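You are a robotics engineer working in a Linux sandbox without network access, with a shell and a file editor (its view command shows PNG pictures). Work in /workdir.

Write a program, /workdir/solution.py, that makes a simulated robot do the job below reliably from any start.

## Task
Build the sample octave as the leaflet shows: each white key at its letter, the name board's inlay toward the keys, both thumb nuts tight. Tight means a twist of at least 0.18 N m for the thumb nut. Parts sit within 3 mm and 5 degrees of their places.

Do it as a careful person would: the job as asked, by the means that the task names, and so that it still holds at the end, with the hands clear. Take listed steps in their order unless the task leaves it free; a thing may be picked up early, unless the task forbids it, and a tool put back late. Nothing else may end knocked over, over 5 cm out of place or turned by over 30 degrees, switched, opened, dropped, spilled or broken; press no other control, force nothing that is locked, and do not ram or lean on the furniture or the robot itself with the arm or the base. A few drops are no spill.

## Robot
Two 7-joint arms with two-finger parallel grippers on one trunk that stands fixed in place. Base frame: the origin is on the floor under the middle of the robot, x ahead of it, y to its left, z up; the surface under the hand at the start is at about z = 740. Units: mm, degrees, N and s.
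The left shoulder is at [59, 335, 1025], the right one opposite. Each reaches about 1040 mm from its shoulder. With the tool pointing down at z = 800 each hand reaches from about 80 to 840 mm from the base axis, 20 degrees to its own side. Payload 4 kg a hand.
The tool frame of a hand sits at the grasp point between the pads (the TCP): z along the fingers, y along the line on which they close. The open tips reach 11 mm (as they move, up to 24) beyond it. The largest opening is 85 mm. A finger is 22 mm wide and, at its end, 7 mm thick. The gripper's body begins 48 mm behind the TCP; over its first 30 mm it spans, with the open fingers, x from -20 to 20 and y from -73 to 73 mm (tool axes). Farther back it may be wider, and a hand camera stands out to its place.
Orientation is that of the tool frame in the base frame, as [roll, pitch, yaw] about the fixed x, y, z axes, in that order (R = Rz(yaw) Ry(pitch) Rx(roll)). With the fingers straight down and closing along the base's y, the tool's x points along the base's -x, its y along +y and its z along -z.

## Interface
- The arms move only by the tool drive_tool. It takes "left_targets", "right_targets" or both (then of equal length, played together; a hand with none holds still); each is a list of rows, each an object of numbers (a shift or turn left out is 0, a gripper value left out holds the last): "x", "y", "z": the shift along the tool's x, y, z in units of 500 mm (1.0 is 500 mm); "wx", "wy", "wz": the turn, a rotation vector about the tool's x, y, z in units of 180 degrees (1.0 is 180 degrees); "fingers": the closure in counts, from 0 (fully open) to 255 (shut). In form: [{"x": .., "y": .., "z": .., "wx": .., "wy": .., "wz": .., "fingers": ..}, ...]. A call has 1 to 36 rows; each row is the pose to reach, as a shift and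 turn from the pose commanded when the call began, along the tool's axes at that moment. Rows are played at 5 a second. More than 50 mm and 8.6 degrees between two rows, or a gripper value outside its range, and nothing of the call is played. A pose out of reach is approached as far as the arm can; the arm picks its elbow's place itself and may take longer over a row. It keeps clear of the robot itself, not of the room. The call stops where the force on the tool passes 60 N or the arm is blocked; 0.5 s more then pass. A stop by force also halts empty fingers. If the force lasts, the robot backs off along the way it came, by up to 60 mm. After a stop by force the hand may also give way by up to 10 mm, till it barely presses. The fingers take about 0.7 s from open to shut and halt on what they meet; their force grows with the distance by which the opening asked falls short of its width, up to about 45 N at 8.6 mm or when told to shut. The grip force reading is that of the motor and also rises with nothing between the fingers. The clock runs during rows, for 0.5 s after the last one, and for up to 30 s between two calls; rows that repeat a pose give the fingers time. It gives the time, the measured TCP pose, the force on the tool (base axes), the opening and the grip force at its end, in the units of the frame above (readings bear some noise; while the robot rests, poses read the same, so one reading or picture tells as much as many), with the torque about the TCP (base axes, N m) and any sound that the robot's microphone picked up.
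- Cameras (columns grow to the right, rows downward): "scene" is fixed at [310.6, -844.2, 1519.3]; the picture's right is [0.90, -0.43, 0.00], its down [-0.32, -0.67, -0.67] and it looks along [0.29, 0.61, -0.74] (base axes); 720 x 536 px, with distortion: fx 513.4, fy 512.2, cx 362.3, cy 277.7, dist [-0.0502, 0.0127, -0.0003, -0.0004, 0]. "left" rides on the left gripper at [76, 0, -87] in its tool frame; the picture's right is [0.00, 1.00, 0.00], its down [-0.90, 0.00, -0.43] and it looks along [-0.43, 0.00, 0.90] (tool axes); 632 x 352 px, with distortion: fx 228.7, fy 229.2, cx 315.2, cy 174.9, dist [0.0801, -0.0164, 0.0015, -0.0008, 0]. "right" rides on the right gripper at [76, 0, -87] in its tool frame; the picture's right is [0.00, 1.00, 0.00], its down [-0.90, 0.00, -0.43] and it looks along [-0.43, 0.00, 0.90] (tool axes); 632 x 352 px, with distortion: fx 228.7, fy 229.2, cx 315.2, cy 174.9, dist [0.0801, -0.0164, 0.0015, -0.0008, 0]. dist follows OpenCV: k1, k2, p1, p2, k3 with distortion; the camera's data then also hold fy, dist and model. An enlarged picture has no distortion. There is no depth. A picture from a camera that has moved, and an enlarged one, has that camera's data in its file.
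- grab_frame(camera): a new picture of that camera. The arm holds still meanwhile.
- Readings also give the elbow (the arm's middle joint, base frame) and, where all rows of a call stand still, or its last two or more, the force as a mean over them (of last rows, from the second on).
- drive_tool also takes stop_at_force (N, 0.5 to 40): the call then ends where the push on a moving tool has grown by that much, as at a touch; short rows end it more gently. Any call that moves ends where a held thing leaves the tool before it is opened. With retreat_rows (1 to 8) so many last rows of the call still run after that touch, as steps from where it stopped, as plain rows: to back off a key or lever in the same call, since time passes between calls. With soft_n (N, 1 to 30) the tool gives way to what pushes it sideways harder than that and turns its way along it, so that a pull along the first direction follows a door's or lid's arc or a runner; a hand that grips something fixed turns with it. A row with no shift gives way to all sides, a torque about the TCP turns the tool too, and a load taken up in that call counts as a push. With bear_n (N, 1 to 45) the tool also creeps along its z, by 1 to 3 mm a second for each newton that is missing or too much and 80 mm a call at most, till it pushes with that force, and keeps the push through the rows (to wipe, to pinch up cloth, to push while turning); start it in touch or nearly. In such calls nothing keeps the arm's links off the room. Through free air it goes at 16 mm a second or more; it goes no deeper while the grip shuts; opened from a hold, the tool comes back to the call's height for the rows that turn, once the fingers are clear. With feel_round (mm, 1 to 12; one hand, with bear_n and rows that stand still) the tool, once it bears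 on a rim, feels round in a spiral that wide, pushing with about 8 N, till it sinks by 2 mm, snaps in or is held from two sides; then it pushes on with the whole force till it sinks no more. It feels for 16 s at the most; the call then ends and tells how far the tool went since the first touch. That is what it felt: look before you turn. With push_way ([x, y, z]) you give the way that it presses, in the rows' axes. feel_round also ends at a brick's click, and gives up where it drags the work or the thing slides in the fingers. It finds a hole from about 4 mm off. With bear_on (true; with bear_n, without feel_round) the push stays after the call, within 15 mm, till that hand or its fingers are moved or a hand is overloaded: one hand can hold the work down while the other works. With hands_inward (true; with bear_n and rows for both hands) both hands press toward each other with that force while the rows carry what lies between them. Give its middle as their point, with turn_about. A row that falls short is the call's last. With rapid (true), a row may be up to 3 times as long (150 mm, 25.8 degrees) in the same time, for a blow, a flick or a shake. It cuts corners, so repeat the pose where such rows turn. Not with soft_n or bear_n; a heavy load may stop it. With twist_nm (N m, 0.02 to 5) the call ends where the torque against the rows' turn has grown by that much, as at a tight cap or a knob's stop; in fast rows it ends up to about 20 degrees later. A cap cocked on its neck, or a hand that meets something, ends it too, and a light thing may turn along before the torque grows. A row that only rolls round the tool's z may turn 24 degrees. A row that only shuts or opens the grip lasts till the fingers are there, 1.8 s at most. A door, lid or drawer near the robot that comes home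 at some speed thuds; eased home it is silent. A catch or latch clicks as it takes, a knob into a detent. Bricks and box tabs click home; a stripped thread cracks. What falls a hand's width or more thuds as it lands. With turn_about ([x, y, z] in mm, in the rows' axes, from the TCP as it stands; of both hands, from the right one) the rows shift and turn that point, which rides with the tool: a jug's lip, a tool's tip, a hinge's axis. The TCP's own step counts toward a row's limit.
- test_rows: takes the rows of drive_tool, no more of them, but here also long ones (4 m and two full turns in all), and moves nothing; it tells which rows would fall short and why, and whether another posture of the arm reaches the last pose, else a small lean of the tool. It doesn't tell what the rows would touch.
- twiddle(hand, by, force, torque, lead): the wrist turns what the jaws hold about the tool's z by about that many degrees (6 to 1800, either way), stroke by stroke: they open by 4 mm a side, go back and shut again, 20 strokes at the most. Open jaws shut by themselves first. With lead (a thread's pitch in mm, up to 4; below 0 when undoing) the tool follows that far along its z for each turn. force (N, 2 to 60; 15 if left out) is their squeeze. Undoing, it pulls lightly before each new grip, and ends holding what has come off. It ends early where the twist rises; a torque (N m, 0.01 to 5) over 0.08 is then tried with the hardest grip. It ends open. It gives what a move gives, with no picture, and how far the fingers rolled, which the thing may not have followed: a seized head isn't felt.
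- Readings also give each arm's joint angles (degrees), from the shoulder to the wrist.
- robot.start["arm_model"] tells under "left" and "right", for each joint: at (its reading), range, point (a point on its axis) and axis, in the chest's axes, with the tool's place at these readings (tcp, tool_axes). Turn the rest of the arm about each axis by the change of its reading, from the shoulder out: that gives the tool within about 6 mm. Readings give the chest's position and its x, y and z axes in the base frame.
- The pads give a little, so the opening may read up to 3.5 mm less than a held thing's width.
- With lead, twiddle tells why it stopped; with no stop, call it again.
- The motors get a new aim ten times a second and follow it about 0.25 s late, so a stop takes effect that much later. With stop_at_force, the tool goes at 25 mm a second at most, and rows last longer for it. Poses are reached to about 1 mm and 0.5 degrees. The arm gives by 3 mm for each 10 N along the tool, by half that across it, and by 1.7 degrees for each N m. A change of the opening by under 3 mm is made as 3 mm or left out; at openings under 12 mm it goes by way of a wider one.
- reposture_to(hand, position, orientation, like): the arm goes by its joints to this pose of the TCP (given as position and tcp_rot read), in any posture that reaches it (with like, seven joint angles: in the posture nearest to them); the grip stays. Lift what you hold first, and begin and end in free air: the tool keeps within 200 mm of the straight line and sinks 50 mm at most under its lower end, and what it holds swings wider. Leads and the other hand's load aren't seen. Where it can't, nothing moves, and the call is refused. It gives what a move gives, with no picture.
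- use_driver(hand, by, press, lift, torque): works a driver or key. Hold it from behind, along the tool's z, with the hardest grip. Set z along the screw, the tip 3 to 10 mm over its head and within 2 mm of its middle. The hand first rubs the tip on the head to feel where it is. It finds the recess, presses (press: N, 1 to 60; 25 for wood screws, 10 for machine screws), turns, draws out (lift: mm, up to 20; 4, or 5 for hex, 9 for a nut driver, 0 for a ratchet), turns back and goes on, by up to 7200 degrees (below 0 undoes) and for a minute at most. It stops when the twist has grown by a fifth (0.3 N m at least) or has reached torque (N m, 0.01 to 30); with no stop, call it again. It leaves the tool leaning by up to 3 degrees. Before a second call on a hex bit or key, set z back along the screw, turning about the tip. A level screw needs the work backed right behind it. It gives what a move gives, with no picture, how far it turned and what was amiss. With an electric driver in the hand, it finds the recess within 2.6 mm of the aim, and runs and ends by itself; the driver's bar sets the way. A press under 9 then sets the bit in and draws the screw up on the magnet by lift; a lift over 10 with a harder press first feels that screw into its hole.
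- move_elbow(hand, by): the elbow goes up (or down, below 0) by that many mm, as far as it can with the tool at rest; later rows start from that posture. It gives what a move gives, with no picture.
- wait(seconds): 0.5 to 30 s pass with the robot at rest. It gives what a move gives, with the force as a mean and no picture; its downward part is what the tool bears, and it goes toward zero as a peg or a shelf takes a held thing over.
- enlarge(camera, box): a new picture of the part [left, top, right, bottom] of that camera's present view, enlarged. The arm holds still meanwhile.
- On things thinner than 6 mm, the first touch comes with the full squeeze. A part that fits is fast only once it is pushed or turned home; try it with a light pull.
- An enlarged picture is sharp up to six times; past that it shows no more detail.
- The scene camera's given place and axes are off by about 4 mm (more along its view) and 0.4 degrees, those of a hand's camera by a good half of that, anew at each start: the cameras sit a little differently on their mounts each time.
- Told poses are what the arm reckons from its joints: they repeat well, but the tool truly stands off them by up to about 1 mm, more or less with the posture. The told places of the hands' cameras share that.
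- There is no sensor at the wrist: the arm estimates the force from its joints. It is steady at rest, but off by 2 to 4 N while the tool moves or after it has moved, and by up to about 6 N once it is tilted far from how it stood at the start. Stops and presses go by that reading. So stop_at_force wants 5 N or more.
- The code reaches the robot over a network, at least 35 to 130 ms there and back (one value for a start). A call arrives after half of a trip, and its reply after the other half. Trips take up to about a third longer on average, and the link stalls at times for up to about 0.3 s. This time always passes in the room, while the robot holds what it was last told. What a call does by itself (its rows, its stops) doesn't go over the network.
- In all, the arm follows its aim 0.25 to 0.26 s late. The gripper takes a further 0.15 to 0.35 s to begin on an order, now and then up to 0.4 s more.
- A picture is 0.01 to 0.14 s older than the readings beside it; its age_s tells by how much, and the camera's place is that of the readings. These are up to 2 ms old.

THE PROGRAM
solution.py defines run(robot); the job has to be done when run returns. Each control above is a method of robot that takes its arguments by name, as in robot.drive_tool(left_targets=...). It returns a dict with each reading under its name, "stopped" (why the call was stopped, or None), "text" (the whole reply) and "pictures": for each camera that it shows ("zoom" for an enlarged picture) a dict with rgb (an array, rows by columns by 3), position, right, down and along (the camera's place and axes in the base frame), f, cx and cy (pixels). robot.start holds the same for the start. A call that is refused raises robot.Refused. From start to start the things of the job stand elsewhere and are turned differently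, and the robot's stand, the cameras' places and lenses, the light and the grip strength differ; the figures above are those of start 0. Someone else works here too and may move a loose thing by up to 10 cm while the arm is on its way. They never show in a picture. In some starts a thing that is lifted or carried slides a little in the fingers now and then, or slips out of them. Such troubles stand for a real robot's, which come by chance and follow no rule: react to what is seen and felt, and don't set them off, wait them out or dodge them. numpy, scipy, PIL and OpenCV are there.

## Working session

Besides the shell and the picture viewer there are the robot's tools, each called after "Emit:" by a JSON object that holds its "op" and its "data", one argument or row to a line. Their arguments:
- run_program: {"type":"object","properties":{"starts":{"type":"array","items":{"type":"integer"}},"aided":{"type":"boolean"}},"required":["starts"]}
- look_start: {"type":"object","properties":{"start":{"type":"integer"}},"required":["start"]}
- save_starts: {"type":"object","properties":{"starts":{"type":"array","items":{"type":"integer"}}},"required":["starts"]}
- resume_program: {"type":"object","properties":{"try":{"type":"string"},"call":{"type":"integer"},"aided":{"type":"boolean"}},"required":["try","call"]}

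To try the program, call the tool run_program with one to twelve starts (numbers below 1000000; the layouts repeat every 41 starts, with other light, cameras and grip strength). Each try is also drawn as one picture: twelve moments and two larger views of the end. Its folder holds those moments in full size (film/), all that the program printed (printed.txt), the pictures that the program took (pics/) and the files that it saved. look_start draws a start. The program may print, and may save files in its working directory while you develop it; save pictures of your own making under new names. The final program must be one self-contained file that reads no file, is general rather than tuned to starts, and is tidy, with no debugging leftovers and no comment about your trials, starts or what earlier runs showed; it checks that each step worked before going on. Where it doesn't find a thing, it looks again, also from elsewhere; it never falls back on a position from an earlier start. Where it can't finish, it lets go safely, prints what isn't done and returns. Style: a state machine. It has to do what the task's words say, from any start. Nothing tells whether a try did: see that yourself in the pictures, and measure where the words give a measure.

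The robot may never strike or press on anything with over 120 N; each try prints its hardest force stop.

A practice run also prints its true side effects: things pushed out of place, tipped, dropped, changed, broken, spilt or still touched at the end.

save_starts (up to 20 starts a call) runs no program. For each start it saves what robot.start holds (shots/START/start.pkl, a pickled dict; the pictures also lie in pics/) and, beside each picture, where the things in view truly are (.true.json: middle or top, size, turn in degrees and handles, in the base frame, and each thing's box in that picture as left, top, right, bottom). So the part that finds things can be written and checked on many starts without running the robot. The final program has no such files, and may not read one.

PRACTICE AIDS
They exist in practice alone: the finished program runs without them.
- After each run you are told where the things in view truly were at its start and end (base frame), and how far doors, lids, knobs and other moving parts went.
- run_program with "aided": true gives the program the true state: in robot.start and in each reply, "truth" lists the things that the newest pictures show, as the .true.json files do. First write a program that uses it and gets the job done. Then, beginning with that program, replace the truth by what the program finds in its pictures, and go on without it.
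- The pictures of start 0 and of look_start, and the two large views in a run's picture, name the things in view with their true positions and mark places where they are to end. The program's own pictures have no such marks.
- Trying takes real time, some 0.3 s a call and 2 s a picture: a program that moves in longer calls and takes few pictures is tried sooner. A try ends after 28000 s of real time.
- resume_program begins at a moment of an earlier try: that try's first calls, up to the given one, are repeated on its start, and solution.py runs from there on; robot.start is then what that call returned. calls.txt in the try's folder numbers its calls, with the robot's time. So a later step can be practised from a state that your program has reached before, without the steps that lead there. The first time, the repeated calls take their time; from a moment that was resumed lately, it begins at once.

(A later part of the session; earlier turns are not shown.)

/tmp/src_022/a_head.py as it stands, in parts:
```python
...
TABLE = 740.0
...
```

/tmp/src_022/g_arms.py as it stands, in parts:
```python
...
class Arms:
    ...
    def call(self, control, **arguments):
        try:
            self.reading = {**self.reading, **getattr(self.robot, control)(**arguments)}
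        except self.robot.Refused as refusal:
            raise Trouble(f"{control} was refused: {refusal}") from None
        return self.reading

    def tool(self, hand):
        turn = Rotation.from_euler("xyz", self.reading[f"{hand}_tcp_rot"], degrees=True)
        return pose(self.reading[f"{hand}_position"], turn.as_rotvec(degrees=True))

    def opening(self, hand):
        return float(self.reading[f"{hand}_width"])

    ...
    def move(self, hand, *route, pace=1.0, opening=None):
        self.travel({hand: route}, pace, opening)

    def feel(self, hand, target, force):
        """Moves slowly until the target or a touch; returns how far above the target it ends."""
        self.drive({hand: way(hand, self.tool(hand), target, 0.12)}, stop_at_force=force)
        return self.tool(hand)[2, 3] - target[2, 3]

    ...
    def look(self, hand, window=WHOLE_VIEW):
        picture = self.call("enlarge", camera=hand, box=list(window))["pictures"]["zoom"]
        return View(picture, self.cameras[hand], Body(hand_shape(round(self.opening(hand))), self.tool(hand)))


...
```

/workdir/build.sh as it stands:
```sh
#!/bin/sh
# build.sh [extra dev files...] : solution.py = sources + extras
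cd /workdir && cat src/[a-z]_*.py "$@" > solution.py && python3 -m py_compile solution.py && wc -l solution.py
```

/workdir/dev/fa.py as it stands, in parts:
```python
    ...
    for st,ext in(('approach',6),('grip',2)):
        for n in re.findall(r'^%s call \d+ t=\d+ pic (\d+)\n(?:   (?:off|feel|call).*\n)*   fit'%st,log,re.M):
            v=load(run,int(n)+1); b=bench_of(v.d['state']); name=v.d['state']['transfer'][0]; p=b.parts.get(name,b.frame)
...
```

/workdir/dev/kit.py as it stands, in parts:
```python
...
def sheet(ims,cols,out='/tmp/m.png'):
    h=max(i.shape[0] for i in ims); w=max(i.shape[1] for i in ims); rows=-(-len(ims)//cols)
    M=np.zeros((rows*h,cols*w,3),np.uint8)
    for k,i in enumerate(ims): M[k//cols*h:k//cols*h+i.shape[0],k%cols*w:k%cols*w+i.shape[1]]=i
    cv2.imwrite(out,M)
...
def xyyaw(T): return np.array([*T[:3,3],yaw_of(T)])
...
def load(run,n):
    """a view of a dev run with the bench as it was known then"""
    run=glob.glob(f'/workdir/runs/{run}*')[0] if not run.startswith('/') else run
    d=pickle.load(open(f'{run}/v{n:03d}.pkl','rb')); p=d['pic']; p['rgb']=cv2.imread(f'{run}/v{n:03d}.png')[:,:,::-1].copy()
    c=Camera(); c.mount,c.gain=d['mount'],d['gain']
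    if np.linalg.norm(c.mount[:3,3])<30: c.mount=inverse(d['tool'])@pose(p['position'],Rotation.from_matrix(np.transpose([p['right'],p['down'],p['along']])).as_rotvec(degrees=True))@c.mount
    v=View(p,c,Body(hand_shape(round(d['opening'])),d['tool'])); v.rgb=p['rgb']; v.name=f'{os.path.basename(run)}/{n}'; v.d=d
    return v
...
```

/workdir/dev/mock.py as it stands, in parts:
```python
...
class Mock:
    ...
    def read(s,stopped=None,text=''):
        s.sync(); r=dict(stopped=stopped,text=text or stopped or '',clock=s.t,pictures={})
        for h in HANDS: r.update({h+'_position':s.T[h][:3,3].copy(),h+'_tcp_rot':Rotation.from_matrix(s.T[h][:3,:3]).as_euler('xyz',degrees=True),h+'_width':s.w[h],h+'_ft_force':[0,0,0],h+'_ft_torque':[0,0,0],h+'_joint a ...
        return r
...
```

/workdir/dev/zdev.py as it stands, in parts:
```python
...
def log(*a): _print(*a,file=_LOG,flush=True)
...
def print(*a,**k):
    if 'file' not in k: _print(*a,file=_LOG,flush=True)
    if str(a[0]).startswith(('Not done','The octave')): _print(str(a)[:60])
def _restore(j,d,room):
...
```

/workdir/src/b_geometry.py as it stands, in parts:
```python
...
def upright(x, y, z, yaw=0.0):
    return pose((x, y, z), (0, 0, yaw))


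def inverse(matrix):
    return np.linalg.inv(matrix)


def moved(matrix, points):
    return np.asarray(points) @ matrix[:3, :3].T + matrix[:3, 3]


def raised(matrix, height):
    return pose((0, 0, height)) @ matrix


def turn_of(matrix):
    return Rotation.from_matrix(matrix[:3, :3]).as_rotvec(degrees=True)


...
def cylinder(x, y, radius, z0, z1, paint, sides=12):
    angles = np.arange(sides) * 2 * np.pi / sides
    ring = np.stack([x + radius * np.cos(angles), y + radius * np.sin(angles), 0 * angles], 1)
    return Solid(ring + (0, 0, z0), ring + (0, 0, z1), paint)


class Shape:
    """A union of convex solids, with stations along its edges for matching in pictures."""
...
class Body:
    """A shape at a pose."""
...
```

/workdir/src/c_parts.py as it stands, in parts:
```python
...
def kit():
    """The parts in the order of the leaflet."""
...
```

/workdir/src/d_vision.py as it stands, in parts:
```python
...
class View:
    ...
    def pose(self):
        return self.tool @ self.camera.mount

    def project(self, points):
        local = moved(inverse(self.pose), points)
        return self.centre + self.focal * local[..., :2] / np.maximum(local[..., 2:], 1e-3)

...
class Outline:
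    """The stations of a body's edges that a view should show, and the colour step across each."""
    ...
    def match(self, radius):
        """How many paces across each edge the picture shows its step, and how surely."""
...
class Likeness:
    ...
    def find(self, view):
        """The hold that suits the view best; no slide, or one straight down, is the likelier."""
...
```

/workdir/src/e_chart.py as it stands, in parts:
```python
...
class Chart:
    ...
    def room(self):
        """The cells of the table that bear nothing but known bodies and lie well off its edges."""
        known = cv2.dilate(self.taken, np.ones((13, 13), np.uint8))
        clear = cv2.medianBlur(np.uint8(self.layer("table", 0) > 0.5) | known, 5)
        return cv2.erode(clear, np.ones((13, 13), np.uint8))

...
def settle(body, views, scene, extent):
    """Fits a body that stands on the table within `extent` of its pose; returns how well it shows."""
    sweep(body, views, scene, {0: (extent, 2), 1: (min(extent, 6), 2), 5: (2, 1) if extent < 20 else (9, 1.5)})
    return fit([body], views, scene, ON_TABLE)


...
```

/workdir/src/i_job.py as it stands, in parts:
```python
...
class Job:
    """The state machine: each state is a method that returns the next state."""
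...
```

View /tmp/m.png

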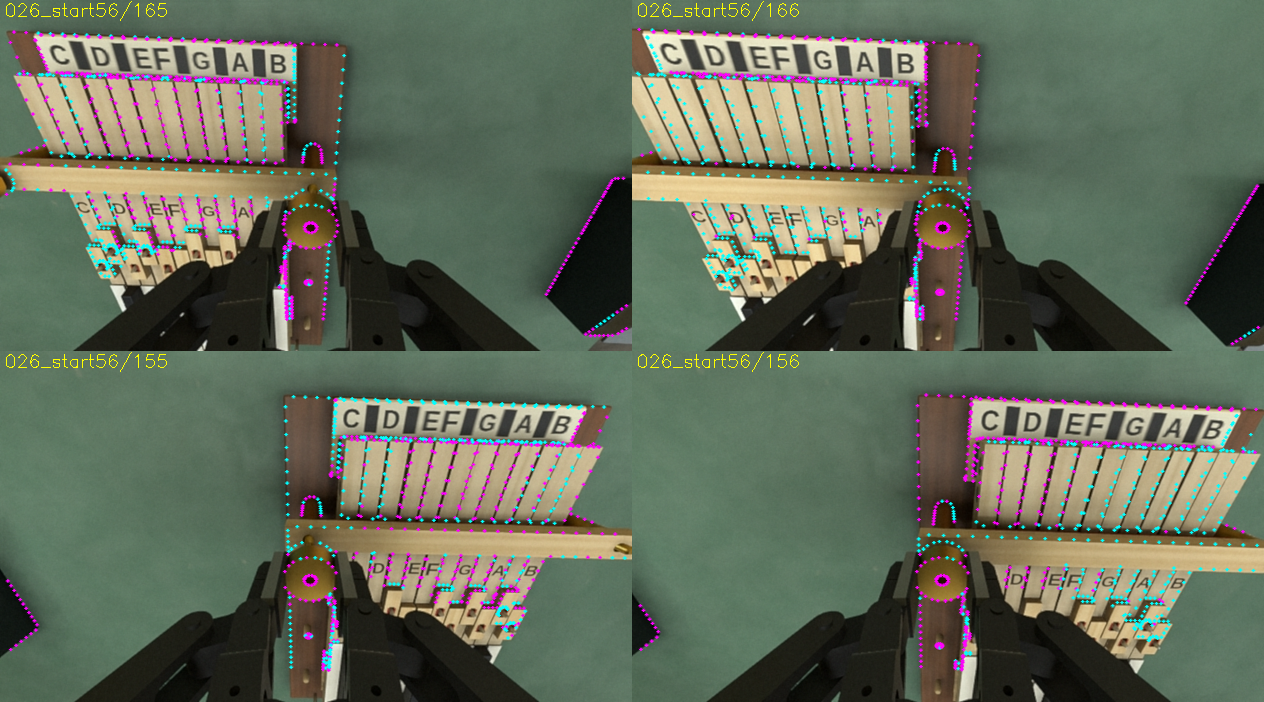

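Emit:
{"op": "resume_program", "data": {
  "try": "026_start56",
  "call": 428
}}

```text
start 56: the program ran to its end; ended at 1076 s after 81 calls; force stops 0; side effects: oct nut2 is still touched; picture: runs/027_start56/film.png
truly, at the start (base frame, mm): sample key frame middle [652.0, -78.0, 783.0], turned -88.0 degrees; natural key middle [640.0, 193.0, 755.0], turned -90.0 degrees; sharp key middle [666.0, 152.0, 759.0], turned -90.0 degrees; natural key middle [666.0, -244.0, 755.0], turned -90.0 degrees; sharp key middle [676.0, -282.0, 759.0], turned -89.0 degrees; natural key middle [609.0, -451.0, 755.0], turned -88.0 degrees; natural key middle [722.0, -379.0, 755.0], turned -90.0 degrees; sharp key middle [621.0, 239.0, 759.0], turned -92.0 degrees; natural key middle [530.0, 97.0, 755.0], turned -95.0 degrees; sharp key middle [666.0, -417.0, 759.0], turned -90.0 degrees; natural key middle [640.0, 289.0, 755.0], turned -90.0 degrees; sharp key middle [637.0, 333.0, 759.0], turned -90.0 degrees; natural key middle [603.0, -330.0, 755.0], turned -91.0 degrees; bass key block middle [522.0, 377.0, 784.0], turned -87.0 degrees; treble key block middle [534.0, -511.0, 784.0], turned -84.0 degrees; key slip middle [550.0, 439.0, 757.0], turned 8.0 degrees
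truly, at the end (base frame, mm): sample key frame middle [526.0, -83.0, 783.0], turned -88.0 degrees; natural key middle [521.0, -12.0, 791.0], turned -88.0 degrees; sharp key middle [549.0, -90.0, 795.0], turned -88.0 degrees; natural key middle [522.0, -36.0, 791.0], turned -88.0 degrees; sharp key middle [548.0, -49.0, 795.0], turned -88.0 degrees; natural key middle [523.0, -59.0, 791.0], turned -88.0 degrees; natural key middle [524.0, -83.0, 791.0], turned -88.0 degrees; sharp key middle [547.0, -21.0, 795.0], turned -88.0 degrees; natural key middle [524.0, -106.0, 791.0], turned -88.0 degrees; sharp key middle [550.0, -117.0, 795.0], turned -88.0 degrees; natural key middle [525.0, -130.0, 791.0], turned -88.0 degrees; sharp key middle [551.0, -144.0, 795.0], turned -88.0 degrees; natural key middle [526.0, -153.0, 791.0], turned -88.0 degrees; bass key block middle [522.0, 377.0, 784.0], turned -87.0 degrees; treble key block middle [534.0, -511.0, 784.0], turned -84.0 degrees; key slip middle [550.0, 439.0, 757.0], turned 8.0 degrees
```

```bash
cd /workdir; grep -v "^   feel\|^   call" runs/027_start56/log.txt | sed 's/  */ /g' | cut -c1-230 | grep "^RES" ; grep -A8 -m1 "RES rolled" runs/027_start56/log.txt | cut -c1-300
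```

```text
RES ---- off (0, 0) v501
RES felt [ 0.15 -0.58 3.79] [0.2 0.03 0.31] F [ 0.4 -0.4 -1.5] M [ 0.12 0.07 -0.17] w 25.2 stopped in row 4 (right hand): the force on the tool changed by as much as was asked; the commanded pose now lies on the row's line, as far
RES rolled [1.75 0.52 3.29] [ 0.88 0.05 120.11] F [0.4 0.4 5.7] M [ 0.07 -0.08 0.09] w 24.8 None
RES pulled [1.75 0.42 3.29] [ 1.15 0.03 120.11] F [ 0.3 -0.1 0.1] M [-0.07 0.06 0.04] w 24.8 stopped in row 4 (right hand): the force on the tool changed by as much as was asked; the commanded pose now lies on the row's line, as f
RES unrolled [ 0.95 -1.38 3.89] [ 0.12 0.45 -50.19] F [-4.2 -1.9 0. ] M [0.15 0.23 0.18] w 24.8 None
RES pulled again [ 2.15 0.72 11.09] [ 0.12 0.45 -49.69] F [ 0. -0.9 -0.7] M [0.25 0.11 0.09] w 24.8 None
RES ---- off (0, -1.5) v504
RES felt [ 0.05 -0.68 3.29] [-0. 0.13 0.01] F [ 0.5 -1. 1.2] M [0.32 0.23 0.12] w 24.8 stopped in row 5 (right hand): the force on the tool changed by as much as was asked; the commanded pose now lies on the row's line, as far alo
RES rolled [1.85 0.52 2.89] [ 0.52 0.39 119.91] F [2.3 1. 4.9] M [0.22 0.08 0.1 ] w 24.8 None
RES pulled [1.85 0.62 2.89] [ 0.35 0.35 119.91] F [ 4.6 1.8 -3.1] M [ 0.24 -0.12 0.11] w 24.8 None
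RES ---- off (0, -2.5) v507
RES felt [ 0.15 -2.38 3.79] [0.4 0.43 0.21] F [-0.9 0.2 0.4] M [ 0.04 -0.08 0.1 ] w 25.2 stopped in row 6 (right hand): the force on the tool changed by as much as was asked; the commanded pose now lies on the row's line, as far a
RES rolled [ 2.35 -1.98 4.09] [ 1.25 -0.03 120.2 ] F [0.3 0.8 6.7] M [-0.07 0.11 0.02] w 25.2 None
RES pulled [ 0.05 -2.48 4.99] [ 0.64 -0.37 120.2 ] F [-0.6 -0.9 -0.6] M [0.09 0.01 0.02] w 25.2 None
RES ---- off (0, -3.5) v510
RES felt [-0.65 -3.28 3.89] [-0.1 0.23 0.01] F [-0.5 0.2 0.3] M [0.08 0.12 0.05] w 25.2 stopped in row 5 (right hand): the force on the tool changed by as much as was asked; the commanded pose now lies on the row's line, as far al
RES rolled [ 1.75 -2.38 3.89] [ 0.7 0.71 120.11] F [0.8 1. 3.9] M [0. 0.04 0. ] w 24.8 None
RES pulled [-0.05 -3.38 5.49] [ 0.15 0.47 120.01] F [-0.4 -0.3 -1.3] M [ 0. 0.06 -0.02] w 24.8 None
RES ---- off (1.5, 0) v513
RES felt [1.35 0.32 3.79] [ 0.1 -0.07 0.01] F [ 0.2 -0.7 0.4] M [ 0.16 0.06 -0.05] w 24.8 stopped in row 5 (right hand): the force on the tool changed by as much as was asked; the commanded pose now lies on the row's line, as far 
RES rolled [3.05 0.92 4.09] [ 0.42 0.45 120.01] F [ 3.2 -0.2 4.5] M [0.03 0.1 0.11] w 24.8 None
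RES pulled [1.05 0.32 5.19] [ 0.05 -0.17 120.01] F [-1.2 -0.1 0. ] M [ 0.14 -0.09 0.15] w 24.8 None
RES ---- off (2.5, 0) v516
RES felt [2.85 0.62 3.79] [-0.1 0.13 -0.19] F [-0.9 -1.7 3.7] M [0.15 0.27 0.14] w 24.8 None
RES rolled [4.15 0.62 3.89] [ 0.61 0.06 119.91] F [ 1.1 -1.3 5.3] M [0.13 0.05 0.1 ] w 24.8 None
RES pulled [2.85 0.42 4.09] [ 0.2 -0.4 119.91] F [ 0. -0.5 0.5] M [0.26 0.12 0.12] w 24.8 None
RES ---- off (-2.5, 0) v519
RES felt [-2.25 0.32 3.79] [-0.1 0.23 -0.29] F [-0.3 0. 0. ] M [0.1 0.19 0.1 ] w 24.8 stopped in row 5 (right hand): the force on the tool changed by as much as was asked; the commanded pose now lies on the row's line, as far alon
RES rolled [0.55 1.32 3.69] [ 0.58 0.5 119.71] F [0.2 1. 6.6] M [ 0.03 -0.04 0.04] w 24.8 None
RES pulled [-1.95 0.02 4.19] [ 0.13 0.2 119.61] F [-0.4 -0.6 -0.5] M [ 0.23 -0.12 0.06] w 24.8 None
RES ---- off (0, 2.5) v522
RES felt [0.35 3.62 0.79] [ 0.09 -0.08 -0.29] F [-0.1 0.9 0.2] M [0.05 0.1 0.17] w 24.8 None
RES rolled [2.15 4.62 0.09] [ 0.55 -0.04 119.61] F [1.1 2. 5.6] M [ 0.14 -0.01 0.14] w 24.8 None
RES pulled [-0.15 3.62 0.29] [ -0.07 -0.38 119.71] F [-1.1 1.9 1.2] M [0.26 0.23 0.08] w 24.8 None
RES rolled [1.75 0.52 3.29] [  0.88   0.05 120.11] F [0.4 0.4 5.7] M [ 0.07 -0.08  0.09] w 24.8 None
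-115.8]
right_ft_force: [0.4, 0.4, 5.7]
right_ft_torque: [0.07, -0.08, 0.09]
right_width: 24.8
right_grasp_force: 42.7
right_joint angles: [28.9, 49.6, 28.6, 71.1, -24.1, 64.7, -114.6]
right_elbow: [345.0, -180.1, 1295.0]
right joints allow a turn about the tool's z of: [70.0, -340.0]
```

```bash
cd /workdir; cat > dev/t56.py <<'EOF'
def run(robot):
    import os
    j=Job(robot); path='/workdir/runs/026_start56/st0428_lower.pkl'; d=_pk.load(open(path,'rb'))
    _restore(j,d,cv2.imread(os.path.dirname(path)+'/room.png',0)//255); _J[0]=j
    _CALLS[0]=428; _N[0]=500
    A=j.arms; A.call('wait',seconds=0.5); h='right'
    T0=pose((0,0.65,0))@j.target
    def st(tag):
        r=A.reading; log('RES',tag,'t',r['clock'],(A.tool(h)-T0)[:3,3],turn_of(inverse(T0)@A.tool(h)),'F',np.array(r[h+'_ft_force']),'w',A.opening(h),(r['stopped'] or '')[:200])
    def roll(deg,**kw):
        n=int(np.ceil(abs(deg)/20))
        A.call('drive_tool',right_targets=[{'wz':deg*(k+1)/n/180} for k in range(n)],**kw)
    for off in [(0,-2.5),(2.5,0),(-2,2),(0,0),(0,3.3)]:
        T=pose((*off,0))@T0
        A.move(h,raised(T,12),pace=0.3); A.move(h,raised(T,12),pace=0.3); v=A.look(h); log('RES ---- off',off,v.name); j.likeness.find(v)
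        A.feel(h,T,6); st('felt')
        A.call('drive_tool',right_targets=[{},{}],bear_n=8,feel_round=4); st('round'); log('RES',[l for l in A.reading['text'].split('\n') if not l.startswith(('left','right','chest','clock'))])
        roll(90); st('rolled')
        a=A.tool(h); A.feel(h,raised(a,10),8); st('pulled')
        caught=(A.tool(h)-a)[2,3]<4
        if caught:
            roll(-170); st('unrolled')
            a=A.tool(h); A.feel(h,raised(a,10),8); st('pulled again')
            if (A.tool(h)-a)[2,3]<4: log('RES stuck'); break
        A.move(h,raised(A.tool(h),12-(A.tool(h)-T)[2,3]),pace=0.3)
EOF
./build.sh dev/zdev.py dev/t56.py
```

```text
1838 solution.py
```

Emit:
{"op": "resume_program", "data": {
  "try": "026_start56",
  "call": 428
}}

```text
start 56: the program ran to its end; ended at 1058 s after 49 calls; force stops 0; side effects: oct nut2 is still touched; picture: runs/028_start56/film.png
truly, at the start (base frame, mm): sample key frame middle [652.0, -78.0, 783.0], turned -88.0 degrees; natural key middle [640.0, 193.0, 755.0], turned -90.0 degrees; sharp key middle [666.0, 152.0, 759.0], turned -90.0 degrees; natural key middle [666.0, -244.0, 755.0], turned -90.0 degrees; sharp key middle [676.0, -282.0, 759.0], turned -89.0 degrees; natural key middle [609.0, -451.0, 755.0], turned -88.0 degrees; natural key middle [722.0, -379.0, 755.0], turned -90.0 degrees; sharp key middle [621.0, 239.0, 759.0], turned -92.0 degrees; natural key middle [530.0, 97.0, 755.0], turned -95.0 degrees; sharp key middle [666.0, -417.0, 759.0], turned -90.0 degrees; natural key middle [640.0, 289.0, 755.0], turned -90.0 degrees; sharp key middle [637.0, 333.0, 759.0], turned -90.0 degrees; natural key middle [603.0, -330.0, 755.0], turned -91.0 degrees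; bass key block middle [522.0, 377.0, 784.0], turned -87.0 degrees; treble key block middle [534.0, -511.0, 784.0], turned -84.0 degrees; key slip middle [550.0, 439.0, 757.0], turned 8.0 degrees
truly, at the end (base frame, mm): sample key frame middle [522.0, -81.0, 783.0], turned -89.0 degrees; natural key middle [518.0, -11.0, 791.0], turned -89.0 degrees; sharp key middle [546.0, -89.0, 795.0], turned -88.0 degrees; natural key middle [519.0, -34.0, 791.0], turned -89.0 degrees; sharp key middle [545.0, -48.0, 795.0], turned -89.0 degrees; natural key middle [520.0, -58.0, 791.0], turned -89.0 degrees; natural key middle [520.0, -82.0, 791.0], turned -89.0 degrees; sharp key middle [544.0, -19.0, 795.0], turned -88.0 degrees; natural key middle [520.0, -105.0, 791.0], turned -89.0 degrees; sharp key middle [546.0, -116.0, 795.0], turned -89.0 degrees; natural key middle [521.0, -129.0, 791.0], turned -89.0 degrees; sharp key middle [547.0, -143.0, 795.0], turned -89.0 degrees; natural key middle [522.0, -152.0, 791.0], turned -89.0 degrees; bass key block middle [522.0, 377.0, 784.0], turned -87.0 degrees; treble key block middle [534.0, -511.0, 784.0], turned -84.0 degrees; key slip middle [550.0, 439.0, 757.0], turned 8.0 degrees
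```

```bash
cd /workdir; grep "^RES\|like" runs/028_start56/log.txt | sed 's/  */ /g' | cut -c1-400
```

```text
RES ---- off (0, -2.5) v501
 like v501 196 q 0.53 slid [-0. 0. 0.]
RES felt t 926.5 [-0.45 -1.58 3.99] [-0. 0.03 -0.09] F [-0.7 -0.3 0.2] w 26.4 stopped in row 4 (right hand): the force on the tool changed by as much as was asked; the commanded pose now lies on the row's line, as far along as the tool got
RES round t 933.9 [-0.45 -1.58 2.79] [0.38 1.23 2. ] F [ 0. 1.5 -0.4] w 25.9 stopped in row 2 (right hand): it sank and bears again, or is held from two sides; the commanded pose is now the measured one
RES ['the right tool went since the first touch: [-0.1, -0.1, -1.0]', 'stopped in row 2 (right hand): it sank and bears again, or is held from two sides; the commanded pose is now the measured one']
RES rolled t 935.6 [0.85 0.72 2.69] [ 1.28 0.51 92.01] F [ 1.4 0.3 -0.5] w 25.2 
RES pulled t 936.9 [-0.35 -0.38 2.79] [ 1.28 0.51 92.01] F [-0.7 -1.1 -1.5] w 25.2 stopped in row 3 (right hand): the force on the tool changed by as much as was asked; the commanded pose now lies on the row's line, as far along as the tool got
RES unrolled t 939.5 [-0.25 -3.98 3.89] [ -0.57 1.22 -78.29] F [-4.6 -2.9 -0.4] w 24.8 
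RES pulled again t 941.0 [-0.45 -1.38 12.89] [ -0.57 1.22 -78.29] F [-0.5 -0.6 -2.8] w 24.8 
RES ---- off (2.5, 0) v502
 like v502 196 q 0.55 slid [0. 1. 0.]
RES felt t 953.4 [2.45 0.02 2.89] [-0.2 0.03 -0.29] F [-0.2 -1.6 3.8] w 24.8 
RES round t 970.2 [-1.75 -3.38 1.99] [-0.1 -0.08 0.51] F [ 4.6 -0.8 2.9] w 24.8 
RES ['the right tool went since the first touch: [-4.0, -3.3, -1.0]']
RES rolled t 971.9 [-0.15 -1.68 1.89] [ 0.57 0.1 90.71] F [5.3 3. 1.7] w 24.8 
RES pulled t 973.2 [-1.85 -3.18 2.09] [ 0.26 -0.06 90.91] F [-2.6 -1.6 1.2] w 24.8 stopped in row 3 (right hand): the force on the tool changed by as much as was asked; the commanded pose now lies on the row's line, as far along as the tool got
RES unrolled t 976.1 [-1.55 -5.88 2.09] [ -0.05 -0.19 -79.19] F [-4.7 -5.7 -0.5] w 24.8 
RES pulled again t 977.6 [-0.75 -1.98 12.29] [ -0.02 0.35 -79.29] F [-1.1 -0.6 -2.1] w 24.8 
RES ---- off (-2, 2) v503
 like v503 196 q 0.49 slid [-0. 2. 0.]
RES felt t 990.3 [-1.55 1.42 2.49] [-0.1 0.03 0.01] F [-0.1 -0.2 1. ] w 24.8 stopped in row 5 (right hand): the force on the tool changed by as much as was asked; the commanded pose now lies on the row's line, as far along as the tool got
RES round t 999.9 [-1.95 4.82 -1.51] [-1. -0.58 0.1 ] F [-0.1 -0.6 1.3] w 24.8 stopped in row 2 (right hand): it sank and bears again, or is held from two sides; the commanded pose is now the measured one
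RES ['the right tool went since the first touch: [-0.3, 3.2, -4.1]', 'stopped in row 2 (right hand): it sank and bears again, or is held from two sides; the commanded pose is now the measured one']
RES rolled t 1001.6 [-1.35 6.32 -1.31] [-1.24 0.18 90.21] F [-0.1 3.9 -1.2] w 24.8 
RES pulled t 1003.0 [-1.85 4.42 7.89] [-1.24 0.18 90.21] F [-1.7 -1.3 -2.6] w 24.8 
RES ---- off (0, 0) v504
 like v504 196 q 0.49 slid [0. 2. 0.]
RES felt t 1016.5 [ 0.55 -0.08 2.69] [-0. 0.13 -0.39] F [-0.4 -0.1 4.7] w 24.8 
RES round t 1027.5 [ 1.45 5.02 -1.51] [-0.71 -0.37 -0.99] F [ 1.6 -0.6 -1.4] w 24.8 stopped in row 2 (right hand): it sank and bears again, or is held from two sides; the commanded pose is now the measured one
RES ['the right tool went since the first touch: [0.9, 5.1, -4.3]', 'stopped in row 2 (right hand): it sank and bears again, or is held from two sides; the commanded pose is now the measured one']
RES rolled t 1029.2 [ 1.95 6.22 -1.41] [-0.69 0.58 88.81] F [0.2 0.6 0.3] w 24.8 
RES pulled t 1030.6 [1.75 5.12 8.19] [-0.84 0.58 88.71] F [-0.6 -0.3 -2.4] w 24.8 
RES ---- off (0, 3.3) v505
 like v505 196 q 0.56 slid [-0. 2. 0.]
RES felt t 1043.7 [-0.35 3.32 2.69] [ 0.1 0.13 -0.19] F [ 0.5 -0.4 3.3] w 24.8 
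RES round t 1053.2 [ 2.55 5.02 -1.41] [-0.6 -0.37 -0.09] F [ 0.2 -1. 0.9] w 24.8 stopped in row 2 (right hand): it sank and bears again, or is held from two sides; the commanded pose is now the measured one
RES ['the right tool went since the first touch: [2.8, 2.0, -4.2]', 'stopped in row 2 (right hand): it sank and bears again, or is held from two sides; the commanded pose is now the measured one']
RES rolled t 1055.3 [ 2.95 5.42 -1.21] [-0.61 0.02 89.81] F [-0.7 0.1 -0.1] w 24.8 
RES pulled t 1056.8 [2.75 5.62 8.29] [-0.61 0.03 89.71] F [ 0.1 -1. -0.9] w 24.8 
```

```bash
cd /workdir; cat dev/kit.py; cat dev/show.py; grep -n "nut" runs/026_start58/log.txt | grep -v "frame:" | cut -c1-170; 
```

```text
"""offline helpers: loads the sources into this namespace"""
import sys,glob,pickle,json,time,os
for _f in sorted(glob.glob('/workdir/src/[a-z]_*.py')): exec(compile(open(_f).read(),_f,'exec'))
np.set_printoptions(precision=2,suppress=True,linewidth=170)
CAM_T=np.eye(4); CAM_T[:3,:3]=Rotation.from_matrix(np.array([[0,1,0],[-.902,0,-.431],[-.431,0,.902]]).T).as_matrix(); CAM_T[:3,3]=(76,0,-87)
def oldview(path,cams,opening=85):
    p=pickle.load(open(path,'rb'))
    if 'dist' in p:
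        K=np.array([[p['f'],0,p['cx']],[0,p['fy'],p['cy']],[0,0,1]]); K2=K.copy(); K2[1,1]=p['f']
        p['rgb']=cv2.undistort(p['rgb'],K,np.array(p['dist']),None,K2)
    v=View(p,cams[p['hand']],None); v.hand=Body(hand_shape(opening),v.told@inverse(CAM_T)); v.name=os.path.basename(path)[:-4]; v.rgb=p['rgb']
    return v
def draw(v,bodies,scene,sc=2,radius=2):
    im=cv2.resize(v.rgb[:,:,::-1],None,fx=sc,fy=sc,interpolation=cv2.INTER_CUBIC)
    for o in outlines(bodies,[v],scene):
        off,sure=o.match(radius)
        for u,a,s in zip(o.locate()[1],off,sure):
            c=(255,0,255) if s>.5 and abs(a)<1.3 else (255,255,0)
            cv2.circle(im,tuple(np.round(((u+.5)*sc-.5)*16).astype(int)),18,c,-1,cv2.LINE_AA,4)
    cv2.putText(im,v.name,(4,16),0,.6,(0,255,255),1)
    return im
def sheet(ims,cols,out='/tmp/m.png'):
    h=max(i.shape[0] for i in ims); w=max(i.shape[1] for i in ims); rows=-(-len(ims)//cols)
    M=np.zeros((rows*h,cols*w,3),np.uint8)
    for k,i in enumerate(ims): M[k//cols*h:k//cols*h+i.shape[0],k%cols*w:k%cols*w+i.shape[1]]=i
    cv2.imwrite(out,M)
def truth(s):
    out={}
    for f in glob.glob(f'/workdir/shots/{s}/pics/*.true.json'):
        d=json.load(open(f)); d=d if isinstance(d,list) else d.get('things',d)
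        for t in d: out[json.dumps({k:v for k,v in t.items() if 'box' not in k})]=t
    return list(out.values())
def xyyaw(T): return np.array([*T[:3,3],yaw_of(T)])
import inspect
def defaults(fn):
    d={k:p.default for k,p in inspect.signature(fn).parameters.items() if p.default is not inspect._empty}
    if fn.__name__ in('natural_shape','sharp_shape'):
        d={**{k:p.default for k,p in inspect.signature(key_stick).parameters.items() if p.default is not inspect._empty},**d}
    return d
def dimfit(items,views,scene,free,par,radii=(3,2,2,1.5),cams=(),jit=(.5,.5,.5,.05,.05,.05),slack=(3,3,.01,.001,.001,1),prior=2.):
    """items: (body, builder(par)->Shape); free: names in par. every view gets its own small pose error"""
    par=dict(par); x0=np.array([par[k] for k in free],float); nb,nv,nf=len(items),len(views),len(free)
    sig=np.concatenate([getattr(b,'slack',slack) for b,_ in items]+[jit]*nv+[(3,3,3,.3,.3,.3)]*len(cams)+[[prior]*nf]); st=1/sig**2; ch=np.zeros(len(st))
    for radius in radii:
        rows,offs,tr=[],[],[]
        for i,(b,mk) in enumerate(items):
            b.shape=mk(par); D=[]
            for k in free:
                for e in(1e-3,-1e-3):
                    s=mk({**par,k:par[k]+e}).stations
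                    if s.shape==b.shape.stations.shape: break
                D.append((s[:,0]-b.shape.stations[:,0])/e)
            for j,v in enumerate(views):
                o=Outline(b,v,scene)
                if len(o.index)<4: continue
                J=np.zeros((len(o.index),len(st))); S=o.slopes(b.pose); J[:,6*i:6*i+6]=S
                C=-o.slopes(v.pose); J[:,6*(nb+j):6*(nb+j)+6]=C
                if v.camera in cams: q=6*(nb+nv+cams.index(v.camera)); J[:,q:q+6]=C
                for q,d in enumerate(D): J[:,len(st)-nf+q]=(S[:,:3]*d[o.index]).sum(1)
                a,s=o.match(radius); rows.append(J);offs.append(a);tr.append(s)
        rows,offs,tr=np.vstack(rows),np.concatenate(offs),np.concatenate(tr); step=0*ch
        for sc in(radius,radius/2,radius/3,radius/3):
            w=tr/(1+((offs-rows@step)/sc)**2); H=rows.T@(w[:,None]*rows)+np.diag(st)
            step=np.linalg.solve(H,rows.T@(w*offs)-st*ch)
        ch+=step; m=step[:len(st)-nf].reshape(-1,2,3)
        for i,(b,_) in enumerate(items): b.pose=b.pose@pose(*m[i])
        for j,v in enumerate(views): v.told=v.told@pose(*m[nb+j])
        for j,c in enumerate(cams): c.mount=c.mount@pose(*m[nb+nv+j])
        for q,k in enumerate(free): par[k]+=step[len(st)-nf+q]
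    for b,mk in items: b.shape=mk(par)
    sd=np.sqrt(np.diag(np.linalg.inv(H)))[len(st)-nf:]*.5
    print('n',len(offs),'good',np.mean(tr*(abs(offs-rows@step)<1.3)).round(2),'med',np.median(abs(offs-rows@step)[tr>.5]).round(2))
    print('  '.join(f'{k}={par[k]:.2f}({s:.2f})' for k,s in zip(free,sd)))
    return par
def load(run,n):
    """a view of a dev run with the bench as it was known then"""
    run=glob.glob(f'/workdir/runs/{run}*')[0] if not run.startswith('/') else run
    d=pickle.load(open(f'{run}/v{n:03d}.pkl','rb')); p=d['pic']; p['rgb']=cv2.imread(f'{run}/v{n:03d}.png')[:,:,::-1].copy()
    c=Camera(); c.mount,c.gain=d['mount'],d['gain']
    if np.linalg.norm(c.mount[:3,3])<30: c.mount=inverse(d['tool'])@pose(p['position'],Rotation.from_matrix(np.transpose([p['right'],p['down'],p['along']])).as_rotvec(degrees=True))@c.mount
    v=View(p,c,Body(hand_shape(round(d['opening'])),d['tool'])); v.rgb=p['rgb']; v.name=f'{os.path.basename(run)}/{n}'; v.d=d
    return v
def bench_of(d):
    b=Bench(); b.frame.pose=d['frame']; b.parts=parts={p.name:p for p in b.to_do}
    for n,T in d['loose'].items(): parts[n].pose=T
    for n,s in d['built']: parts[n].pose=d['frame']@s; b.build_on(parts[n],s)
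    b.stand=None if d['stand'] is None else Body(stand_shape(),d['stand'])
    b.leaflets=[Body(Shape([box(-h[0],h[0],-h[1],h[1],0,h[2],'unknown')]),T) for h,T in d['leaflets']]
    return b
def show(run,n,sc=1.5):
    v=load(run,n); st=v.d['state']; b=bench_of(st)
    if st['hold'] is not None: b.parts[st['transfer'][0]].pose=v.tool@inverse(st['hold'])
    return draw(v,b.bodies(),b.bodies(),sc)
import sys
exec(open('/workdir/dev/kit.py').read())
cols=int(sys.argv[1]); sc=float(sys.argv[2]); ims=[]
for a in sys.argv[3:]:
    r,ns=a.split(':')
    for n in ns.split(','):
        if n.endswith('r'):
            v=load(r,int(n[:-1])); im=cv2.resize(v.rgb[:,:,::-1],None,fx=sc,fy=sc,interpolation=cv2.INTER_CUBIC); cv2.putText(im,v.name,(4,16),0,.6,(0,255,255),1); ims.append(im)
        else: ims.append(show(r,int(n),sc))
sheet(ims,cols)
377:== left thumb nut right at [ 827.61 -548.81   -2.22] grip [-0.33  0.   28.63] z [ 0.41  0.   -0.91] flip False cost 8.0 to [ 740.   -520.     -2.22] table 0 cpu 0.5
393:== left thumb nut right at [ 740.   -520.     -2.22] grip [ 0.    0.   26.57] z [ 0.  0. -1.] flip False cost 0.0 to [624.27  44.31   1.82] seat 0 cpu 0.2
403:   SLIP left thumb nut at [-35.67 165.61 108.03]
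412:== left thumb nut right at [ 840.89 -480.8    -1.73] grip [-0.33  0.   28.63] z [ 0.41  0.   -0.91] flip False cost 8.0 to [ 740.   -480.     -1.73] table 0 cpu 0.4
428:== left thumb nut right at [ 740.   -480.     -1.73] grip [ 0.    0.   26.57] z [ 0.  0. -1.] flip False cost 0.0 to [621.6   43.74   2.04] seat 0 cpu 0.4
454:   shown left thumb nut [ 0.09  0.11  2.36 -0.07 -0.52  0.  ]
456:== right thumb nut right at [ 654.36 -343.1    -3.58] grip [ 0.    0.   26.57] z [ 0.  0. -1.] flip False cost 0.0 to [ 629.45 -160.91    1.97] seat 0 cpu 0.5
464:   SLIP right thumb nut at [-2.87  0.93 19.93]
473:== right thumb nut right at [ 654.42 -341.15   -1.93] grip [ 0.    0.   26.57] z [ 0.  0. -1.] flip False cost 0.0 to [ 629.05 -161.51    2.04] seat 0 cpu 0.5
499:  TROUBLE the right thumb nut doesn't get tight
500:screw: the right thumb nut doesn't get tight
513:Not done: right thumb nut, bass key block, treble key block, key slip, name board
```

```bash
cd /workdir; sed -n 456,500p runs/026_start58/log.txt | grep -o "^[a-z]* call [0-9]* t=[0-9]* pic [0-9]*" | tr '\n' ';'; cat > /tmp/a.py <<'EOF'
exec(open('/workdir/dev/kit.py').read())
import re
def crop(run,n,P,half=32,sc=5):
    v=load(run,n); u=v.project(np.array(P,float)).astype(int); im=cv2.copyMakeBorder(v.rgb[:,:,::-1],60,60,60,60,0)[u[1]+60-half:u[1]+60+half,u[0]+60-half:u[0]+60+half]
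    im=cv2.resize(im,(320,320),interpolation=cv2.INTER_CUBIC); cv2.putText(im,v.name,(4,16),0,.5,(0,255,255),1); return im
L=open('/workdir/runs/026_start58/log.txt').read().split('\n')
n=int(re.search(r'pic (\d+)',L[473]).group(1)); print(n)
ims=[crop('026_start56',152,(740,-520,748)),crop('026_start56',153,(740,-520,748),50),crop('026_start56',158,(880,-493,748)),crop('026_start56',157,(622,26,827)),
     crop('026_start58',n+1,(654,-341,748)),crop('026_start58',n+2,(654,-341,748),50)]
for k in (3,4):
    v=load('026_start58',n+k); ims.append(crop('026_start58',n+k,moved(v.tool,(0,0,20)),50))
sheet(ims,4)
EOF
python3 /tmp/a.py
```

```text
approach call 550 t=1085 pic 236;grip call 552 t=1090 pic 237;lift call 555 t=1095 pic 238;recover call 556 t=1097 pic 238;survey call 559 t=1105 pic 238;choose call 607 t=1141 pic 270;approach call 607 t=1141 pic 270;grip call 610 t=1177 pic 271;lift call 613 t=1182 pic 272;carry call 616 t=1185 pic 273;aim call 617 t=1188 pic 273;lower call 621 t=1193 pic 275;screw call 622 t=1195 pic 275;270
```

View /tmp/m.png

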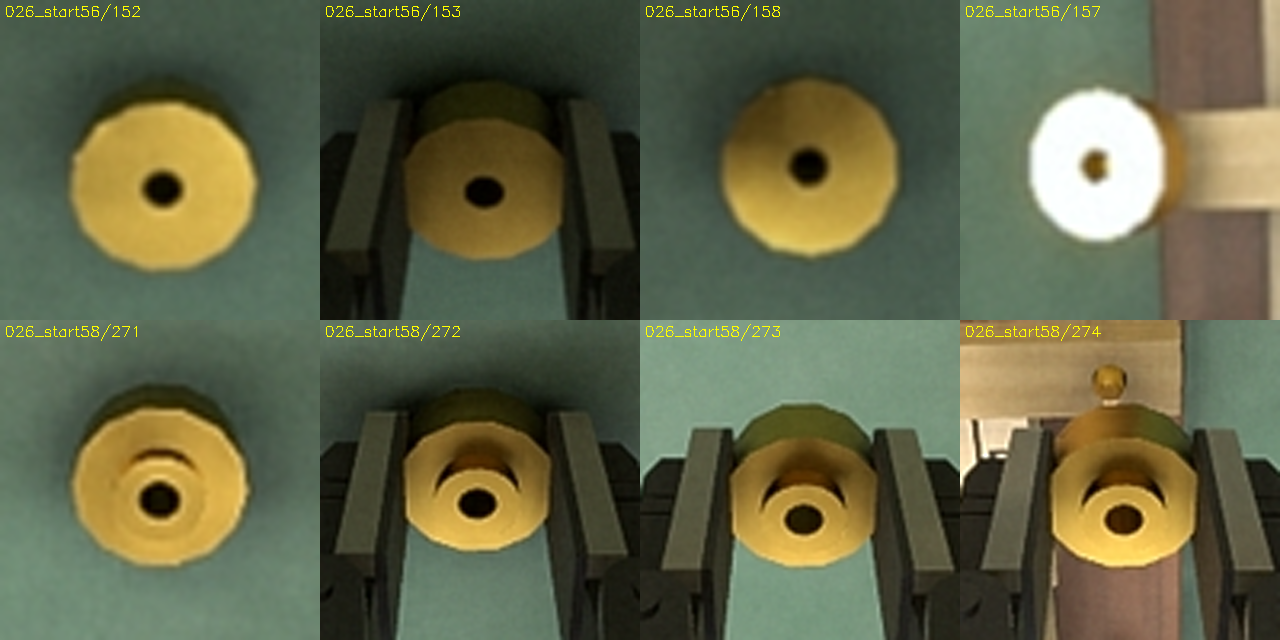

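```bash
cd /workdir; cat > /tmp/a.py <<'EOF'
exec(open('/workdir/dev/kit.py').read())
def nut(H=15.3,head=9,r=13.6,rn=6.7,inv=False):
    if not inv: return Shape([cylinder(0,0,r,H-head,H,'brass'),cylinder(0,0,rn,0,H-head,'brass'),cylinder(0,0,3.1,H,H+.1,'hole')])
    return Shape([cylinder(0,0,r,0,head,'brass'),cylinder(0,0,rn,head,H,'brass'),cylinder(0,0,3.1,H,H+.1,'hole')])
ims=[]
def crop(v,b,half=50):
    im=cv2.resize(v.rgb[:,:,::-1],None,fx=4,fy=4,interpolation=cv2.INTER_CUBIC)
    for s in b.shape.solids:
        for ring in (s.lower,s.upper):
            u=(v.project(moved(b.pose,ring))+.5)*4-.5
            for p in u: cv2.circle(im,tuple(np.round(p*16).astype(int)),20,(255,0,255),-1,cv2.LINE_AA,4)
    u=(v.project(moved(b.pose,(0,0,8)))*4).astype(int); return cv2.resize(im[u[1]-130:u[1]+130,u[0]-130:u[0]+130],(390,390))
for run,n,xy,inv in [('026_start56',152,(740,-520),0),('026_start56',153,(739,-520),0),('026_start56',163,(739,-480),0),('026_start58',271,(654,-341),1),('026_start58',272,(654,-341),1),('026_start58',238,(654,-343),1)]:
    v=load(run,n); out=[]
    for i in (0,1):
        b=Body(nut(inv=i),upright(*xy,TABLE)); q=settle(b,[v],[],8); out.append((round(q,2),xyyaw(b.pose)[:2]))
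        if i==inv: ims.append(crop(v,b))
    print(run,n,inv,out)
sheet(ims,3)
EOF
python3 /tmp/a.py
```

```text
026_start56 152 0 [(0.96, array([ 739.9 , -519.88])), (0.67, array([ 738.06, -519.79]))]
026_start56 153 0 [(0.89, array([ 740.04, -520.33])), (0.41, array([ 739.83, -520.23]))]
026_start56 163 0 [(0.76, array([ 740.63, -479.74])), (0.41, array([ 734.94, -478.92]))]
026_start58 271 1 [(0.84, array([ 656.62, -340.29])), (0.93, array([ 654.42, -340.18]))]
026_start58 272 1 [(0.56, array([ 659.05, -341.16])), (0.74, array([ 654.8 , -339.96]))]
026_start58 238 1 [(0.58, array([ 658.75, -343.  ])), (0.75, array([ 655.  , -342.36]))]
```

View /tmp/m.png

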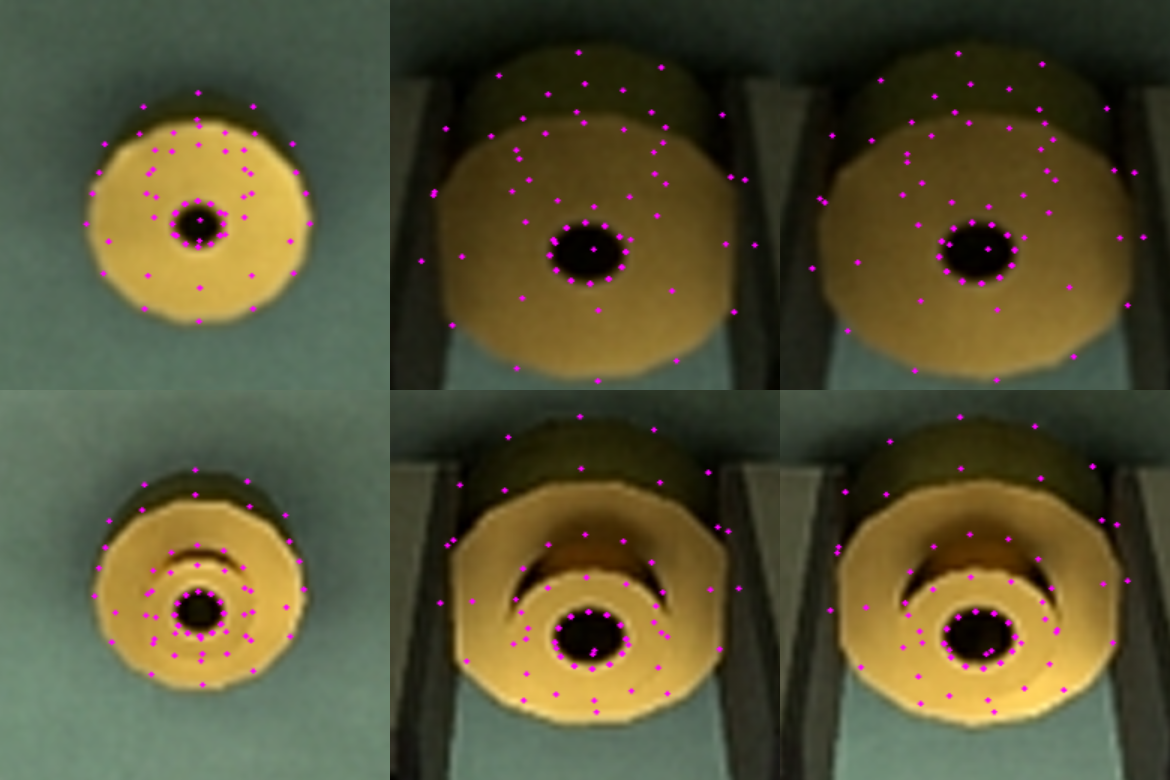

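```bash
cd /workdir; cat > /tmp/a.py <<'EOF'
exec(open('/workdir/dev/kit.py').read())
def nut(H=15.3,head=9,r=13.6,rn=6.7,inv=False):
    if not inv: return Shape([cylinder(0,0,r,H-head,H,'brass'),cylinder(0,0,rn,0,H-head,'brass'),cylinder(0,0,3.1,H,H+.1,'hole')])
    return Shape([cylinder(0,0,r,0,head,'brass'),cylinder(0,0,rn,head,H,'brass'),cylinder(0,0,3.1,H,H+.1,'hole')])
D=[(load(run,n),xy,inv) for run,n,xy,inv in [('026_start56',152,(740,-520),0),('026_start56',153,(739,-520),0),('026_start56',163,(739,-480),0),('026_start58',271,(654,-341),1),('026_start58',272,(654,-341),1),('026_start58',238,(654,-343),1)]]
for par in [(15.3,9,13.6,6.7),(15.3,9,14,7),(16,10,14,7),(16,9,14,7),(15,9,14,7),(15,10,14,7),(15,8,14,7),(17,10,14,7),(16,10,14,7.5),(16,10,14.3,7.5)]:
    out=[];e=[]
    for v,xy,inv in D:
        qs=[]
        for i in (inv,1-inv):
            b=Body(nut(*par,inv=i),upright(*xy,TABLE)); q=settle(b,[v],[],8); qs.append(q)
            if i==inv:
                o=Outline(b,v,[]); a,s=o.match(2); e.append(np.mean(abs(a[s>.5])))
        out.append('%.2f/%.2f'%tuple(qs))
    print(par,' '.join(out),np.array(e),np.mean(e).round(3))
EOF
python3 /tmp/a.py
```

```text
(15.3, 9, 13.6, 6.7) 0.96/0.67 0.89/0.41 0.76/0.41 0.93/0.84 0.74/0.56 0.75/0.58 [0.54 0.43 0.55 0.37 0.77 0.74] 0.566
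(15.3, 9, 14, 7) 0.95/0.73 0.91/0.43 0.88/0.42 0.91/0.87 0.80/0.54 0.79/0.57 [0.48 0.45 0.52 0.33 0.71 0.71] 0.533
(16, 10, 14, 7) 0.96/0.73 0.92/0.42 0.89/0.53 0.94/0.87 0.81/0.56 0.77/0.52 [0.5  0.42 0.52 0.31 0.65 0.66] 0.508
(16, 9, 14, 7) 0.96/0.69 0.91/0.38 0.83/0.40 0.87/0.87 0.63/0.53 0.65/0.57 [0.48 0.5  0.58 0.4  0.96 0.91] 0.639
(15, 9, 14, 7) 0.95/0.74 0.94/0.43 0.85/0.42 0.91/0.87 0.84/0.55 0.84/0.55 [0.47 0.42 0.49 0.31 0.65 0.65] 0.498
(15, 10, 14, 7) 0.96/0.77 0.94/0.43 0.89/0.48 0.95/0.88 0.89/0.56 0.87/0.55 [0.49 0.34 0.43 0.26 0.39 0.47] 0.395
(15, 8, 14, 7) 0.96/0.66 0.86/0.38 0.84/0.46 0.87/0.85 0.59/0.42 0.61/0.61 [0.48 0.46 0.55 0.42 0.94 0.91] 0.627
(17, 10, 14, 7) 0.97/0.68 0.88/0.37 0.81/0.53 0.87/0.84 0.61/0.57 0.62/0.59 [0.53 0.5  0.69 0.41 0.67 0.7 ] 0.582
(16, 10, 14, 7.5) 0.96/0.74 0.92/0.47 0.89/0.53 0.93/0.87 0.79/0.56 0.79/0.52 [0.5  0.42 0.52 0.29 0.65 0.61] 0.497
(16, 10, 14.3, 7.5) 0.95/0.72 0.89/0.41 0.83/0.52 0.92/0.83 0.82/0.57 0.78/0.60 [0.62 0.55 0.66 0.46 0.66 0.73] 0.614
```

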